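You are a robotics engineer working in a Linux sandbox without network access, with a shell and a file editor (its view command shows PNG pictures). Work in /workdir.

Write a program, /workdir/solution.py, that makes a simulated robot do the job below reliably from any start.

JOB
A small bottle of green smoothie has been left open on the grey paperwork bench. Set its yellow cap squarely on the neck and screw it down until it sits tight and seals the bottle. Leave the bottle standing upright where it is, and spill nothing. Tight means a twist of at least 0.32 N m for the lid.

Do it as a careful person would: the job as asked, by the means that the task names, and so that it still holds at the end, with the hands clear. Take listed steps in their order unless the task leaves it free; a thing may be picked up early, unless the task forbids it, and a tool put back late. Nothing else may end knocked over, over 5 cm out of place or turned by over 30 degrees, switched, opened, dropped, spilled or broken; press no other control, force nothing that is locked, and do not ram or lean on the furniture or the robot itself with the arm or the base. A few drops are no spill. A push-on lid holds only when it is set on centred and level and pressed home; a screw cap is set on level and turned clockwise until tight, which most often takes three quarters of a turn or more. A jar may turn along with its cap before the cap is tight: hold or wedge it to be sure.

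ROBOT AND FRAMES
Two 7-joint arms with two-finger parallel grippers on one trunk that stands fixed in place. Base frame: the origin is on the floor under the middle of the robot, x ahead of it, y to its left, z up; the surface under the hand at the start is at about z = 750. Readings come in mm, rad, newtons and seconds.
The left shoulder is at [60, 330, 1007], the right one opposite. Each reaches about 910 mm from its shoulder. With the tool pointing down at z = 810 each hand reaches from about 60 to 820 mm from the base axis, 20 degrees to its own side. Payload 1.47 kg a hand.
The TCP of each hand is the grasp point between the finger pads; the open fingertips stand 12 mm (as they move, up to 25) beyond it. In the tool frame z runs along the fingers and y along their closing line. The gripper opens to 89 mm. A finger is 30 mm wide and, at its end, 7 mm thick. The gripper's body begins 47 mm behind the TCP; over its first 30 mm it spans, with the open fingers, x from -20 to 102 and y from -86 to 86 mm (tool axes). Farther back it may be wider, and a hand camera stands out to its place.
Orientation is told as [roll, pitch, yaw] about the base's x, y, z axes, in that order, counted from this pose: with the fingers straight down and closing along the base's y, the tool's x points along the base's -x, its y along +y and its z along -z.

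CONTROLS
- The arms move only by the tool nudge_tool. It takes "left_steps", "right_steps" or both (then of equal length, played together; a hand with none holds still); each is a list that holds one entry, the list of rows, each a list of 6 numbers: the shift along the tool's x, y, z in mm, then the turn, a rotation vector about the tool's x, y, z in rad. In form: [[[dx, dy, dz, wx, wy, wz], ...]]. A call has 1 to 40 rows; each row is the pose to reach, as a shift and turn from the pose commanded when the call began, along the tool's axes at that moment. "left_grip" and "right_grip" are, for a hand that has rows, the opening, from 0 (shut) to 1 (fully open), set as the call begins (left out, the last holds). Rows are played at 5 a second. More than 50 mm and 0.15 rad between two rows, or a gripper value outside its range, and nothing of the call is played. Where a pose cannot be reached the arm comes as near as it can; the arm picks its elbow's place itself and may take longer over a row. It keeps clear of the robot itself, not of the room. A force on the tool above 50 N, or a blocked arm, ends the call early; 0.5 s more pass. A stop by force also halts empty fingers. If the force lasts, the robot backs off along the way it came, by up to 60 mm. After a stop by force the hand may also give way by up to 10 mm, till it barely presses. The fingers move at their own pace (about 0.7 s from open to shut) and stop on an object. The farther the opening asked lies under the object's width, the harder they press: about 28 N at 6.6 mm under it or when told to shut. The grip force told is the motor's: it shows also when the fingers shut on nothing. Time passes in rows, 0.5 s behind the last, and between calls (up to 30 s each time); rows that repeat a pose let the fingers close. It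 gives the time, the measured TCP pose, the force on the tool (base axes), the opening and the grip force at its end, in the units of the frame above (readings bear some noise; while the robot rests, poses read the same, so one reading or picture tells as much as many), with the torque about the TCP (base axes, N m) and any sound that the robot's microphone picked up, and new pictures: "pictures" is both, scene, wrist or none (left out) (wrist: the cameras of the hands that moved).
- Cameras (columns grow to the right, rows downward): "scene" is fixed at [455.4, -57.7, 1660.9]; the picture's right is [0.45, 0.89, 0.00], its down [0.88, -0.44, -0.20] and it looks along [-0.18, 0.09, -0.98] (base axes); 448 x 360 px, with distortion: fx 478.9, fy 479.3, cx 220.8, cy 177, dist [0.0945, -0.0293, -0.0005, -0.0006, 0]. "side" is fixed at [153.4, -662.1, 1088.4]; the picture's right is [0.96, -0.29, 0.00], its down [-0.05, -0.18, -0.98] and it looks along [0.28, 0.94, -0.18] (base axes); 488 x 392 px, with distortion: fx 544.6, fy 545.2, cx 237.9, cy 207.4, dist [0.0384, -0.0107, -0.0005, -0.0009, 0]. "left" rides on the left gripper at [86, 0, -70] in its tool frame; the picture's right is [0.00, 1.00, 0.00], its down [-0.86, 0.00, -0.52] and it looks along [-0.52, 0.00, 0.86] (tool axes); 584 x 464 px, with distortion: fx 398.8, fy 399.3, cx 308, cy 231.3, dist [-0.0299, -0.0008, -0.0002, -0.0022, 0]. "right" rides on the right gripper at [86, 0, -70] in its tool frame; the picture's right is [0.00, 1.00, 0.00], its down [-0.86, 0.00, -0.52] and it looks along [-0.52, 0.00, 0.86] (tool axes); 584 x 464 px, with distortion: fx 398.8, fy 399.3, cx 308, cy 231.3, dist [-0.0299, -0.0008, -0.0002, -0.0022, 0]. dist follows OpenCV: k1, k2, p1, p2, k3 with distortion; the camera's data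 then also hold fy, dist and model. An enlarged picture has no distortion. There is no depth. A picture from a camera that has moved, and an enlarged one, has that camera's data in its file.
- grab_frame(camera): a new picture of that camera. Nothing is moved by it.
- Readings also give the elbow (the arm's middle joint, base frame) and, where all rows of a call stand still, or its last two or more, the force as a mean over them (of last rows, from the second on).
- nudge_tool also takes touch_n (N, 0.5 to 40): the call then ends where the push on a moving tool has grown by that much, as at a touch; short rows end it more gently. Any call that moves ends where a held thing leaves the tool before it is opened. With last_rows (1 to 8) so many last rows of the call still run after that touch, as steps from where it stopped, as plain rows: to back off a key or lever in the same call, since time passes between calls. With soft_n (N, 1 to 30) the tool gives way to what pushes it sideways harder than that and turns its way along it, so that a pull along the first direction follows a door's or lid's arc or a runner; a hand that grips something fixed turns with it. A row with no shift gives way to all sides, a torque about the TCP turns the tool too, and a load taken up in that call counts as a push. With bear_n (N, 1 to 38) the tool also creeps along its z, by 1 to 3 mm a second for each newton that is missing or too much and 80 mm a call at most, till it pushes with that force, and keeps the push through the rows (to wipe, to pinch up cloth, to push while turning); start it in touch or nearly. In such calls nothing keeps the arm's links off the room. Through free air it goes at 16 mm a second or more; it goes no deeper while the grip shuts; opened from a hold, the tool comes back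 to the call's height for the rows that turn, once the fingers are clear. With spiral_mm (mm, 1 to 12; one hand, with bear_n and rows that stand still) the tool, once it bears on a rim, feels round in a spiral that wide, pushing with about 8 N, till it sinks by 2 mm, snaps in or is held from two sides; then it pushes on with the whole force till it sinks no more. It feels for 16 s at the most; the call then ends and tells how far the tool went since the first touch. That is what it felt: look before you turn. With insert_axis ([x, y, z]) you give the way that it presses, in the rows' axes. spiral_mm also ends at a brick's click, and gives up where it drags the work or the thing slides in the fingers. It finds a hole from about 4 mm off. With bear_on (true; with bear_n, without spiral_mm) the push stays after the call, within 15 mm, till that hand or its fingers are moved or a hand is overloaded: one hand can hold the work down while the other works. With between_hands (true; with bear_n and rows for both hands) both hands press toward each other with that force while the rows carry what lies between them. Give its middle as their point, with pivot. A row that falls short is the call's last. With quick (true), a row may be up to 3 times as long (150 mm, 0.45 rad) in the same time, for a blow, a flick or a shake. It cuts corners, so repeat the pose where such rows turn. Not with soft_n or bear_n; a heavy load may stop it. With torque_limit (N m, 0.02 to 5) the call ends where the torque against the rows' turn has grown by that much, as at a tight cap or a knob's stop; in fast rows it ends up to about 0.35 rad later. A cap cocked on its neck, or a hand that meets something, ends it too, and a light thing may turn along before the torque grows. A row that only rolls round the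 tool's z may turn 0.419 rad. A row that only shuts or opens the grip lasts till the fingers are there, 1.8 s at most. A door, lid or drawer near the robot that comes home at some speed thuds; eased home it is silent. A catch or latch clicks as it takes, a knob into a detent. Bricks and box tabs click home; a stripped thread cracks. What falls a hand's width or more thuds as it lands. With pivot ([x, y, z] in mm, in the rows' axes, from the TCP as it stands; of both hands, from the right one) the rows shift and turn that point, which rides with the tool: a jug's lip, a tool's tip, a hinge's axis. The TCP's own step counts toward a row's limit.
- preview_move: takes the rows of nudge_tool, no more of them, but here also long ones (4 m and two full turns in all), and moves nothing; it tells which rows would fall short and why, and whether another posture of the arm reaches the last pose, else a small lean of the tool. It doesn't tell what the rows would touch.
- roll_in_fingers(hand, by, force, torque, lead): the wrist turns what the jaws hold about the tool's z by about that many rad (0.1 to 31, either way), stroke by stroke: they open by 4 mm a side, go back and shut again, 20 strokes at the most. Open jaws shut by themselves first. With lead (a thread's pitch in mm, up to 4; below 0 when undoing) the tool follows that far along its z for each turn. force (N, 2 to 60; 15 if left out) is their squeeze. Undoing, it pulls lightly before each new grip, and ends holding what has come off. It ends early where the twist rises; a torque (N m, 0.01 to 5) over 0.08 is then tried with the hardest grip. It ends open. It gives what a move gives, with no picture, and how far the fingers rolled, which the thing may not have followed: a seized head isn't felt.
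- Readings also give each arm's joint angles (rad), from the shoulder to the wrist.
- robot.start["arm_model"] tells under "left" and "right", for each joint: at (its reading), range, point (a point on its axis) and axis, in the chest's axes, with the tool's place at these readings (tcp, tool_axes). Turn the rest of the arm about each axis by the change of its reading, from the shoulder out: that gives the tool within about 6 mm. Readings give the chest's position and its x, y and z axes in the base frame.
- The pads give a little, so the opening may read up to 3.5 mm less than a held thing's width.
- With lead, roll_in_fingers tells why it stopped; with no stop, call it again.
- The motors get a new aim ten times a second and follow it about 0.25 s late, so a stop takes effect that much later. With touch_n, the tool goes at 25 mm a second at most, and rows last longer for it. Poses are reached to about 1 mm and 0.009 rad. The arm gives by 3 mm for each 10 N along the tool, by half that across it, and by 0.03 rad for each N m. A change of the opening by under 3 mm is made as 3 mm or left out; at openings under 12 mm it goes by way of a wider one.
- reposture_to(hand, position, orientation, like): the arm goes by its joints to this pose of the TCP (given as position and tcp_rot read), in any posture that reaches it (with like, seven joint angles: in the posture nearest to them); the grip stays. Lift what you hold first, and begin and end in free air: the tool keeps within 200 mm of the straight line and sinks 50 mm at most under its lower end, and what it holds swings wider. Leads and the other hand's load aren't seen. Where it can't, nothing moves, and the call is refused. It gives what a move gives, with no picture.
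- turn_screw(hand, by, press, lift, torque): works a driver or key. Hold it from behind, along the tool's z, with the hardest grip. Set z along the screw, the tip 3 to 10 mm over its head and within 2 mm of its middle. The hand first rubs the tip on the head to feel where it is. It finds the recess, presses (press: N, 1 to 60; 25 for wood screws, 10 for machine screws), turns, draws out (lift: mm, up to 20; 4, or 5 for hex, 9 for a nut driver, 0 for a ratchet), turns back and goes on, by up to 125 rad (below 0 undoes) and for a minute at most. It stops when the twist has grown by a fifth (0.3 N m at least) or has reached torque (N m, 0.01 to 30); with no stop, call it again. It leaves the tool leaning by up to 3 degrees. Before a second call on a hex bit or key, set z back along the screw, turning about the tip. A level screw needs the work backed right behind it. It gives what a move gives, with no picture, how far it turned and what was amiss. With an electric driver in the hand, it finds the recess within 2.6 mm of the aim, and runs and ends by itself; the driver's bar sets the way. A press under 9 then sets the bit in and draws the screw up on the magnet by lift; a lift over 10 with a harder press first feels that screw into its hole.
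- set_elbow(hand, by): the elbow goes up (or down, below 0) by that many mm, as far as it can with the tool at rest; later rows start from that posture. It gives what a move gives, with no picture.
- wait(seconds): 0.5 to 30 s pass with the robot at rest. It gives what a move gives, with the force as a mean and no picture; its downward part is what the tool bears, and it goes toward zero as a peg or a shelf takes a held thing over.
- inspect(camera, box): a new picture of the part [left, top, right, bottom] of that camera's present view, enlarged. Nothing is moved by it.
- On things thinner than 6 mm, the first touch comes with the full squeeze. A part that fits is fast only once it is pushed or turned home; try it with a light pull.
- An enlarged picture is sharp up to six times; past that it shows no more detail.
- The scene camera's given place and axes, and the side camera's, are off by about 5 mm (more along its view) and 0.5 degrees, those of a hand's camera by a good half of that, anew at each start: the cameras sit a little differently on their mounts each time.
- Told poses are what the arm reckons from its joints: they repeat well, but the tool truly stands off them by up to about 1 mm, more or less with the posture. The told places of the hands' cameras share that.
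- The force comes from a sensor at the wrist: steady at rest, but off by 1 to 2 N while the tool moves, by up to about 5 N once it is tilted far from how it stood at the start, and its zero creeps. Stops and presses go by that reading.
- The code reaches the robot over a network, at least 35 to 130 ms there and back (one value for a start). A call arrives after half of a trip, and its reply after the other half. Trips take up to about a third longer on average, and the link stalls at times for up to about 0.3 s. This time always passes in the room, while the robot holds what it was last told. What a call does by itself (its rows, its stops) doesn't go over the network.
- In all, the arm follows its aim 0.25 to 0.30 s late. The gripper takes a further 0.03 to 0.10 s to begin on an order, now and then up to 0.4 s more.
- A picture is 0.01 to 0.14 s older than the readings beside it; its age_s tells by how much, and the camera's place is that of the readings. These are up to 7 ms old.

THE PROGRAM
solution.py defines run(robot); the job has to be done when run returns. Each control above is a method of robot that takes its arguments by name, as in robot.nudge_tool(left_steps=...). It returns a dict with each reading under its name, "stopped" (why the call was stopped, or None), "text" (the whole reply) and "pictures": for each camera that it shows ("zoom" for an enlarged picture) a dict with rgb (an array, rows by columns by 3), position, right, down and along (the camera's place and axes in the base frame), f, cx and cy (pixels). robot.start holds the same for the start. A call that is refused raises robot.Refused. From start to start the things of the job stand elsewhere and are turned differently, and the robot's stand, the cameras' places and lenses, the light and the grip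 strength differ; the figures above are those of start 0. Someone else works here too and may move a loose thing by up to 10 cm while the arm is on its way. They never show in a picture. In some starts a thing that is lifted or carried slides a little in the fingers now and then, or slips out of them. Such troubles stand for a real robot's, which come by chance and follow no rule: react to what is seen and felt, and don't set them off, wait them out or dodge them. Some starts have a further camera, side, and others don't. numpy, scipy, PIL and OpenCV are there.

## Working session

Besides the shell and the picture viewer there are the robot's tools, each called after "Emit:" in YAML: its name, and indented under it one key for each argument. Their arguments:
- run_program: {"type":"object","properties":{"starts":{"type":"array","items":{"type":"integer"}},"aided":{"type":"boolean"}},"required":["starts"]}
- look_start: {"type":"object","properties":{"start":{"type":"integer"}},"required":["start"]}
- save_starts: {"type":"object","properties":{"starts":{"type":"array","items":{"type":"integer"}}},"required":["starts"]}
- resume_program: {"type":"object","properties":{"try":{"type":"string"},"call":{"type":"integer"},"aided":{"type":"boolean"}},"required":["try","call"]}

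Start 0 reads:
clock: 0.0
left_position: [346.6, 181.7, 1119.6]
left_tcp_rot: [-0.002, 0.0, -0.002]
left_contact_force: [0.0, 0.0, 0.0]
left_wrist_torque: [0.0, 0.0, 0.0]
left_width: 88.8
left_gripper_force: 0.0
left_joint angles: [0.908, -0.538, -0.3, 2.073, -0.15, 1.587, -2.498]
left_elbow: [6.0, 424.0, 1284.1]
right_position: [411.1, -212.1, 1090.5]
right_tcp_rot: [-0.002, 0.0, 0.0]
right_contact_force: [0.0, 0.0, 0.0]
right_wrist_torque: [0.0, 0.0, 0.0]
right_width: 88.8
right_gripper_force: 0.2
right_joint angles: [1.382, -0.571, -0.773, 2.028, -0.389, 1.548, -2.438]
right_elbow: [72.0, -461.0, 1274.2]
chest position: [-0.0, -0.1, 1006.9]
chest axes: [[1.0, -0.0004, 0.0], [0.0004, 1.0, 0.0], [0.0, 0.0, 1.0]]
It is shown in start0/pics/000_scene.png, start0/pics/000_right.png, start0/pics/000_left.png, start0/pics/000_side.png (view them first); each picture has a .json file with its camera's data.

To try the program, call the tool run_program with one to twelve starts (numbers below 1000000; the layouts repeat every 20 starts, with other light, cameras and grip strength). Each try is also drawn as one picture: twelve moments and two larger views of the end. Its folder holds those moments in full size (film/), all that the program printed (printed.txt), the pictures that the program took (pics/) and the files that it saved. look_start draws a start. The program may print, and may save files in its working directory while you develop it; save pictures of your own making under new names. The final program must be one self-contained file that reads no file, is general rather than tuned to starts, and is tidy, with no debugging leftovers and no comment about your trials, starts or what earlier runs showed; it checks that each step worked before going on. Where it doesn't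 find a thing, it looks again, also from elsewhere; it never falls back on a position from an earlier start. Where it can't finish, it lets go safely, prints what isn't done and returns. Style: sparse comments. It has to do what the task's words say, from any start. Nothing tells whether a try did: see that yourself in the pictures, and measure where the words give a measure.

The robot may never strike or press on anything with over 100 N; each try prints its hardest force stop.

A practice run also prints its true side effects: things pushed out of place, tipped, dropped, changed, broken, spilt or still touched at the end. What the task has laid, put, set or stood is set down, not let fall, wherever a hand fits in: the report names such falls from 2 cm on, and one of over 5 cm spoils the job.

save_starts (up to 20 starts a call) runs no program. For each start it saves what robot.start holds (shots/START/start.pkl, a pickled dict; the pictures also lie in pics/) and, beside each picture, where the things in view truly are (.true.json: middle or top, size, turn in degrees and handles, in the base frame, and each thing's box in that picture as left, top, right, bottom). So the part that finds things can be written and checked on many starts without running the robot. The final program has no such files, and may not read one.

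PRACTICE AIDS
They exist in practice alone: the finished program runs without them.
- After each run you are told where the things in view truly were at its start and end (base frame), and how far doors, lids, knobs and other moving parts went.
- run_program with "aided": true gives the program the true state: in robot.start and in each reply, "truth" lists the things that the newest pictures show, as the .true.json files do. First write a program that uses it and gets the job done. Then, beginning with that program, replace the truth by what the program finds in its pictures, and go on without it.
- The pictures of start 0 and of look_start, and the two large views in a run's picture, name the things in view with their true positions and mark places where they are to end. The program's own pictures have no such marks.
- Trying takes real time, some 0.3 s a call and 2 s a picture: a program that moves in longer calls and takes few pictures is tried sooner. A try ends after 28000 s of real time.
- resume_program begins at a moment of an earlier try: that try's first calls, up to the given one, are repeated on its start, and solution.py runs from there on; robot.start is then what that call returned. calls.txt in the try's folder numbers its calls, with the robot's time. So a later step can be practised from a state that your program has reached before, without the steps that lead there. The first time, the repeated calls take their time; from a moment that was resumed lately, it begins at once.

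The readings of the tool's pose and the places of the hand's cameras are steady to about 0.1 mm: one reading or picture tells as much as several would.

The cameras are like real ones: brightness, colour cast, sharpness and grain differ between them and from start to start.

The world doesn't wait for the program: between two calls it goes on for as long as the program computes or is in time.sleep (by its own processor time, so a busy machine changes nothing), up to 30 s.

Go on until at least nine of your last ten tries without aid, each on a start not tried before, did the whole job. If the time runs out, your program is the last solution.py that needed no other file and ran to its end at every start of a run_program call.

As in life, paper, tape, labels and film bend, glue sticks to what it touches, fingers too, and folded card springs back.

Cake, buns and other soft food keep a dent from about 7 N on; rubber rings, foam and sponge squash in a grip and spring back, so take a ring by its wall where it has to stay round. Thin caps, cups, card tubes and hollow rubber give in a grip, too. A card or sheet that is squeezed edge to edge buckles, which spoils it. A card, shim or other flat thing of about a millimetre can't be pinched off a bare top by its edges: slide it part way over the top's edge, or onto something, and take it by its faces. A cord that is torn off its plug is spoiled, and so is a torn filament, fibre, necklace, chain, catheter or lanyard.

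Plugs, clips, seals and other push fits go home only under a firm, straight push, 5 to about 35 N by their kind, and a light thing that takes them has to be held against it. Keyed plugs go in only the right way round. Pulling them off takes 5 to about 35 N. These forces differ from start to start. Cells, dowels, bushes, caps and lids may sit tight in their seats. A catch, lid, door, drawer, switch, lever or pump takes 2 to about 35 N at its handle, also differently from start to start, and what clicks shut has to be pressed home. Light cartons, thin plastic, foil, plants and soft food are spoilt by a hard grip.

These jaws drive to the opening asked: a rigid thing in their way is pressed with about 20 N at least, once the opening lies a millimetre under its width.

```bash
cd /workdir; ls -laR . | head -50; cat start0/pics/*.json; nproc; python3 -c "import cv2, scipy, numpy; print(cv2.__version__, scipy.__version__, numpy.__version__)"
```

```text
.:
total 16
drwxr-xr-x  4 agent agent 4096 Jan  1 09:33 .
drwxr-xr-x 22 root  root  4096 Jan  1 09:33 ..
drwxr-xr-x  2 agent agent 4096 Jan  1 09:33 pics
drwxr-xr-x  3 agent agent 4096 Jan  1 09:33 start0

./pics:
total 8
drwxr-xr-x 2 agent agent 4096 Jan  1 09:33 .
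drwxr-xr-x 4 agent agent 4096 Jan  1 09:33 ..

./start0:
total 12
drwxr-xr-x 3 agent agent 4096 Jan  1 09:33 .
drwxr-xr-x 4 agent agent 4096 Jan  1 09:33 ..
drwxr-xr-x 2 agent agent 4096 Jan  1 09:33 pics

./start0/pics:
total 1108
drwxr-xr-x 2 agent agent   4096 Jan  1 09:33 .
drwxr-xr-x 3 agent agent   4096 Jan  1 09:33 ..
-rw-r--r-- 1 agent agent    275 Jan  1  1970 000_left.json
-rw-r--r-- 1 agent agent 298444 Jan  1  1970 000_left.png
-rw-r--r-- 1 agent agent    275 Jan  1  1970 000_right.json
-rw-r--r-- 1 agent agent 314758 Jan  1  1970 000_right.png
-rw-r--r-- 1 agent agent    274 Jan  1  1970 000_scene.json
-rw-r--r-- 1 agent agent 216862 Jan  1  1970 000_scene.png
-rw-r--r-- 1 agent agent    276 Jan  1  1970 000_side.json
-rw-r--r-- 1 agent agent 277539 Jan  1  1970 000_side.png
{"position": [259.8, 182.5, 1190.1], "right": [0.0027, 1.0, -0.0026], "down": [0.8569, -0.001, 0.5154], "along": [0.5154, -0.0037, -0.8569], "f": 398.8, "cx": 308.0, "cy": 231.3, "fy": 399.3, "dist": [-0.0299, -0.0008, -0.0002, -0.0022, 0], "model": "radial", "age_s": 0.029}{"position": [325.4, -212.0, 1160.3], "right": [0.0001, 1.0, -0.0027], "down": [0.8563, 0.0012, 0.5165], "along": [0.5165, -0.0023, -0.8563], "f": 398.8, "cx": 308.0, "cy": 231.3, "fy": 399.3, "dist": [-0.0299, -0.0008, -0.0002, -0.0022, 0], "model": "radial", "age_s": 0.04}{"position": [455.4, -57.7, 1660.9], "right": [0.4511, 0.8925, 0.0], "down": [0.875, -0.4422, -0.1971], "along": [-0.1759, 0.0889, -0.9804], "f": 478.9, "cx": 220.8, "cy": 177.0, "fy": 479.3, "dist": [0.0945, -0.0293, -0.0005, -0.0006, 0], "model": "radial", "age_s": 0.068}{"position": [153.4, -662.1, 1088.4], "right": [0.9572, -0.2894, 0.0], "down": [-0.0532, -0.1761, -0.9829], "along": [0.2845, 0.9409, -0.184], "f": 544.6, "cx": 237.9, "cy": 207.4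, "fy": 545.2, "dist": [0.0384, -0.0107, -0.0005, -0.0009, 0], "model": "radial", "age_s": 0.086}2
4.12.0 1.16.1 2.3.5
```

View /workdir/start0/pics/000_scene.png

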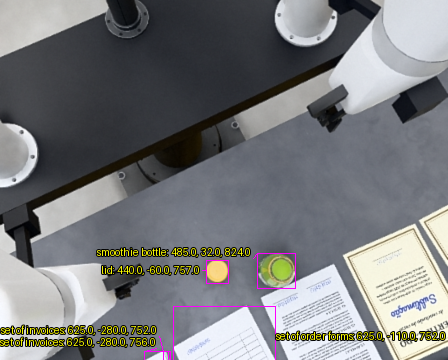

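View /workdir/start0/pics/000_right.png

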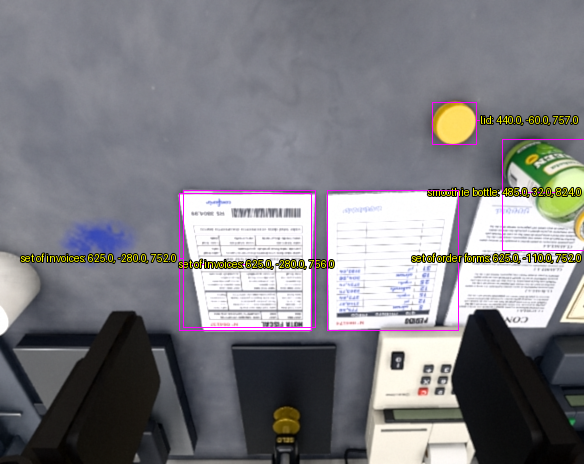

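View /workdir/start0/pics/000_left.png

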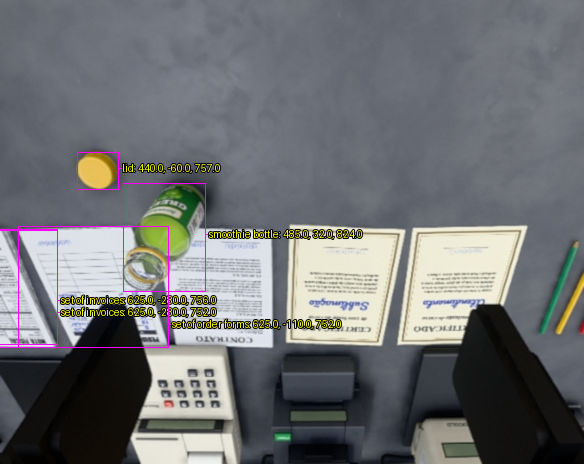

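View /workdir/start0/pics/000_side.png

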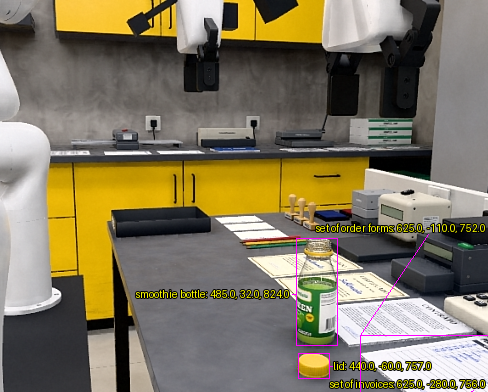

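Emit:
save_starts:
  starts: [0,1,2,3,4,5,6,7,8,9,10,11,12,13,14,15,16,17,18,19]

```text
shots/0: start.pkl, pics/000_scene.true.json, pics/000_right.true.json, pics/000_left.true.json, pics/000_side.true.json
shots/1: start.pkl, pics/000_scene.true.json, pics/000_right.true.json, pics/000_left.true.json, pics/000_side.true.json
shots/2: start.pkl, pics/000_scene.true.json, pics/000_right.true.json, pics/000_left.true.json, pics/000_side.true.json
shots/3: start.pkl, pics/000_scene.true.json, pics/000_right.true.json, pics/000_left.true.json, pics/000_side.true.json
shots/4: start.pkl, pics/000_scene.true.json, pics/000_right.true.json, pics/000_left.true.json, pics/000_side.true.json
shots/5: start.pkl, pics/000_scene.true.json, pics/000_right.true.json, pics/000_left.true.json, pics/000_side.true.json
shots/6: start.pkl, pics/000_scene.true.json, pics/000_right.true.json, pics/000_left.true.json, pics/000_side.true.json
shots/7: start.pkl, pics/000_scene.true.json, pics/000_right.true.json, pics/000_left.true.json, pics/000_side.true.json
shots/8: start.pkl, pics/000_scene.true.json, pics/000_right.true.json, pics/000_left.true.json, pics/000_side.true.json
shots/9: start.pkl, pics/000_scene.true.json, pics/000_right.true.json, pics/000_left.true.json, pics/000_side.true.json
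shots/10: start.pkl, pics/000_scene.true.json, pics/000_right.true.json, pics/000_left.true.json, pics/000_side.true.json
shots/11: start.pkl, pics/000_scene.true.json, pics/000_right.true.json, pics/000_left.true.json, pics/000_side.true.json
shots/12: start.pkl, pics/000_scene.true.json, pics/000_right.true.json, pics/000_left.true.json, pics/000_side.true.json
shots/13: start.pkl, pics/000_scene.true.json, pics/000_right.true.json, pics/000_left.true.json, pics/000_side.true.json
shots/14: start.pkl, pics/000_scene.true.json, pics/000_right.true.json, pics/000_left.true.json, pics/000_side.true.json
shots/15: start.pkl, pics/000_scene.true.json, pics/000_right.true.json, pics/000_left.true.json, pics/000_side.true.json
shots/16: start.pkl, pics/000_scene.true.json, pics/000_right.true.json, pics/000_left.true.json, pics/000_side.true.json
shots/17: start.pkl, pics/000_scene.true.json, pics/000_right.true.json, pics/000_left.true.json, pics/000_side.true.json
shots/18: start.pkl, pics/000_scene.true.json, pics/000_right.true.json, pics/000_left.true.json, pics/000_side.true.json
shots/19: start.pkl, pics/000_scene.true.json, pics/000_right.true.json, pics/000_left.true.json, pics/000_side.true.json
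```

```bash
cd /workdir; ls shots/0 shots/0/pics; cat shots/0/pics/000_right.true.json; echo; cat shots/0/pics/000_side.true.json; echo; python3 -c "
import pickle, numpy as np
d=pickle.load(open('shots/0/start.pkl','rb'))
for k,v in d.items():
    if k=='pictures':
        for c,p in v.items():
            print(c,{a:(b.shape if hasattr(b,'shape') and b.ndim==3 else b) for a,b in p.items()})
    else: print(k,v)
"
```

```text
shots/0:
pics
start.pkl

shots/0/pics:
000_left.json
000_left.png
000_left.true.json
000_right.json
000_right.png
000_right.true.json
000_scene.json
000_scene.png
000_scene.true.json
000_side.json
000_side.png
000_side.true.json
{"time_s": 0.0, "things": [{"name": "smoothie bottle", "centre": [485.0, 32.0, 824.0], "size": [56.0, 56.0, 148.0], "yaw": -87.0, "tilt": 0, "foot_top_z": [750.0, 898.0], "box": [502, 139, 617, 250]}, {"name": "lid", "centre": [440.0, -60.0, 757.0], "size": [41.0, 41.0, 15.0], "yaw": 180.0, "tilt": 0, "foot_top_z": [750.0, 765.0], "box": [432, 102, 476, 144]}, {"name": "set of invoices", "centre": [625.0, -280.0, 756.0], "size": [149.0, 211.0, 4.0], "yaw": -90.0, "tilt": 0, "foot_top_z": [754.0, 758.0], "box": [179, 193, 311, 330]}, {"name": "set of invoices", "centre": [625.0, -280.0, 752.0], "size": [149.0, 211.0, 4.0], "yaw": -92.0, "tilt": 0, "foot_top_z": [750.0, 754.0], "box": [183, 190, 315, 327]}, {"name": "set of order forms", "centre": [625.0, -110.0, 752.0], "size": [149.0, 211.0, 4.0], "yaw": -88.0, "tilt": 0, "foot_top_z": [750.0, 754.0], "box": [327, 190, 458, 330]}]}
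{"time_s": 0.0, "things": [{"name": "smoothie bottle", "centre": [485.0, 32.0, 824.0], "size": [56.0, 56.0, 148.0], "yaw": -87.0, "tilt": 0, "foot_top_z": [750.0, 898.0], "box": [296, 238, 337, 345]}, {"name": "lid", "centre": [440.0, -60.0, 757.0], "size": [41.0, 41.0, 15.0], "yaw": 180.0, "tilt": 0, "foot_top_z": [750.0, 765.0], "box": [298, 353, 329, 378]}, {"name": "set of invoices", "centre": [625.0, -280.0, 756.0], "size": [149.0, 211.0, 4.0], "yaw": -90.0, "tilt": 0, "foot_top_z": [754.0, 758.0], "box": [450, 407, 497, 416]}, {"name": "set of invoices", "centre": [625.0, -280.0, 752.0], "size": [149.0, 211.0, 4.0], "yaw": -92.0, "tilt": 0, "foot_top_z": [750.0, 754.0]}, {"name": "set of order forms", "centre": [625.0, -110.0, 752.0], "size": [149.0, 211.0, 4.0], "yaw": -88.0, "tilt": 0, "foot_top_z": [750.0, 754.0], "box": [360, 335, 497, 415]}]}
stopped None
text clock: 0.0
left_position: [346.6, 181.7, 1119.6]
left_tcp_rot: [-0.002, 0.0, -0.002]
left_contact_force: [0.0, 0.0, 0.0]
left_wrist_torque: [0.0, 0.0, 0.0]
left_width: 88.8
left_gripper_force: 0.0
left_joint angles: [0.908, -0.538, -0.3, 2.073, -0.15, 1.587, -2.498]
left_elbow: [6.0, 424.0, 1284.1]
right_position: [411.1, -212.1, 1090.5]
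right_tcp_rot: [-0.002, 0.0, 0.0]
right_contact_force: [0.0, 0.0, 0.0]
right_wrist_torque: [0.0, 0.0, 0.0]
right_width: 88.8
right_gripper_force: 0.2
right_joint angles: [1.382, -0.571, -0.773, 2.028, -0.389, 1.548, -2.438]
right_elbow: [72.0, -461.0, 1274.2]
chest position: [-0.0, -0.1, 1006.9]
chest axes: [[1.0, -0.0004, 0.0], [0.0004, 1.0, 0.0], [0.0, 0.0, 1.0]]
clock 0.0
left_position [346.6, 181.7, 1119.6]
left_tcp_rot [-0.002, 0.0, -0.002]
left_contact_force [0.0, 0.0, 0.0]
left_wrist_torque [0.0, 0.0, 0.0]
left_width 88.8
left_gripper_force 0.0
left_joint angles [0.908, -0.538, -0.3, 2.073, -0.15, 1.587, -2.498]
left_elbow [6.0, 424.0, 1284.1]
right_position [411.1, -212.1, 1090.5]
right_tcp_rot [-0.002, 0.0, 0.0]
right_contact_force [0.0, 0.0, 0.0]
right_wrist_torque [0.0, 0.0, 0.0]
right_width 88.8
right_gripper_force 0.2
right_joint angles [1.382, -0.571, -0.773, 2.028, -0.389, 1.548, -2.438]
right_elbow [72.0, -461.0, 1274.2]
chest position [-0.0, -0.1, 1006.9]
chest axes [[1.0, -0.0004, 0.0], [0.0004, 1.0, 0.0], [0.0, 0.0, 1.0]]
scene {'position': array([ 455.4,  -57.7, 1660.9]), 'right': array([0.4511, 0.8925, 0.    ]), 'down': array([ 0.875 , -0.4422, -0.1971]), 'along': array([-0.1759,  0.0889, -0.9804]), 'f': 478.9, 'cx': 220.8, 'cy': 177.0, 'fy': 479.3, 'dist': array([ 0.0945, -0.0293, -0.0005, -0.0006,  0.    ]), 'model': 'radial', 'age_s': 0.068, 'rgb': (360, 448, 3)}
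right {'position': array([ 325.4, -212. , 1160.3]), 'right': array([ 1.0e-04,  1.0e+00, -2.7e-03]), 'down': array([0.8563, 0.0012, 0.5165]), 'along': array([ 0.5165, -0.0023, -0.8563]), 'f': 398.8, 'cx': 308.0, 'cy': 231.3, 'fy': 399.3, 'dist': array([-0.0299, -0.0008, -0.0002, -0.0022,  0.    ]), 'model': 'radial', 'age_s': 0.04, 'rgb': (464, 584, 3)}
left {'position': array([ 259.8,  182.5, 1190.1]), 'right': array([ 0.0027,  1.    , -0.0026]), 'down': array([ 0.8569, -0.001 ,  0.5154]), 'along': array([ 0.5154, -0.0037, -0.8569]), 'f': 398.8, 'cx': 308.0, 'cy': 231.3, 'fy': 399.3, 'dist': array([-0.0299, -0.0008, -0.0002, -0.0022,  0.    ]), 'model': 'radial', 'age_s': 0.029, 'rgb': (464, 584, 3)}
side {'position': array([ 153.4, -662.1, 1088.4]), 'right': array([ 0.9572, -0.2894,  0.    ]), 'down': array([-0.0532, -0.1761, -0.9829]), 'along': array([ 0.2845,  0.9409, -0.184 ]), 'f': 544.6, 'cx': 237.9, 'cy': 207.4, 'fy': 545.2, 'dist': array([ 0.0384, -0.0107, -0.0005, -0.0009,  0.    ]), 'model': 'radial', 'age_s': 0.086, 'rgb': (392, 488, 3)}
arm_model {'left': {'at': [0.9074, -0.53826, -0.29985, 2.07258, -0.1501, 1.5865, -2.49792], 'range': [[-3.05433, 3.05433], [-2.02458, 2.05949], [-3.05433, 3.05433], [-0.05236, 3.15905], [-3.05433, 3.05433], [-1.65806, 3.10669], [-3.05433, 3.05433]], 'point': [[60.0, 330.0, 0.0], [60.0, 330.0, 0.0], [-32.5, 448.3, 251.6], [6.2, 423.9, 277.3], [285.9, 228.1, 359.5], [285.9, 228.1, 359.5], [346.5, 182.2, 262.5]], 'axis': [[0.0, 0.0, -1.0], [0.7879, 0.6158, 0.0], [0.3157, -0.4038, -0.8586], [0.5966, 0.7882, -0.1514], [-0.7987, 0.6015, -0.0163], [0.6016, 0.7988, -0.0018], [0.0006, 0.0018, 1.0]], 'slides': [False, False, False, False, False, False, False], 'tcp': [346.4, 181.9, 112.7], 'tool_axes': [[-1.0, 0.0017, 0.0006], [0.0017,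 1.0, -0.0018], [-0.0006, -0.0018, -1.0]]}, 'right': {'at': [1.3823, -0.57072, -0.77301, 2.0279, -0.38868, 1.54758, -2.43753], 'range': [[-3.05433, 3.05433], [-2.02458, 2.05949], [-3.05433, 3.05433], [-0.05236, 3.15905], [-3.05433, 3.05433], [-1.65806, 3.10669], [-3.05433, 3.05433]], 'point': [[60.0, -330.0, 0.0], [60.0, -330.0, 0.0], [30.3, -485.5, 246.6], [72.3, -461.3, 266.9], [353.3, -260.5, 330.3], [353.3, -260.5, 330.3], [411.3, -211.5, 233.2]], 'axis': [[0.0, 0.0, 1.0], [-0.9823, 0.1873, 0.0], [-0.1012, -0.5307, 0.8415], [-0.5931, 0.7113, 0.3772], [0.7614, 0.6478, -0.0243], [-0.648, 0.7616, -0.0019], [0.0004, -0.0021, -1.0]], 'slides': [False, False, False, False, False, False, False], 'tcp': [411.3, -211.8, 83.4], 'tool_axes': [[-1.0, -0.0009, -0.0004], [-0.0009, 1.0, -0.0021], [0.0004, -0.0021, -1.0]]}}
```

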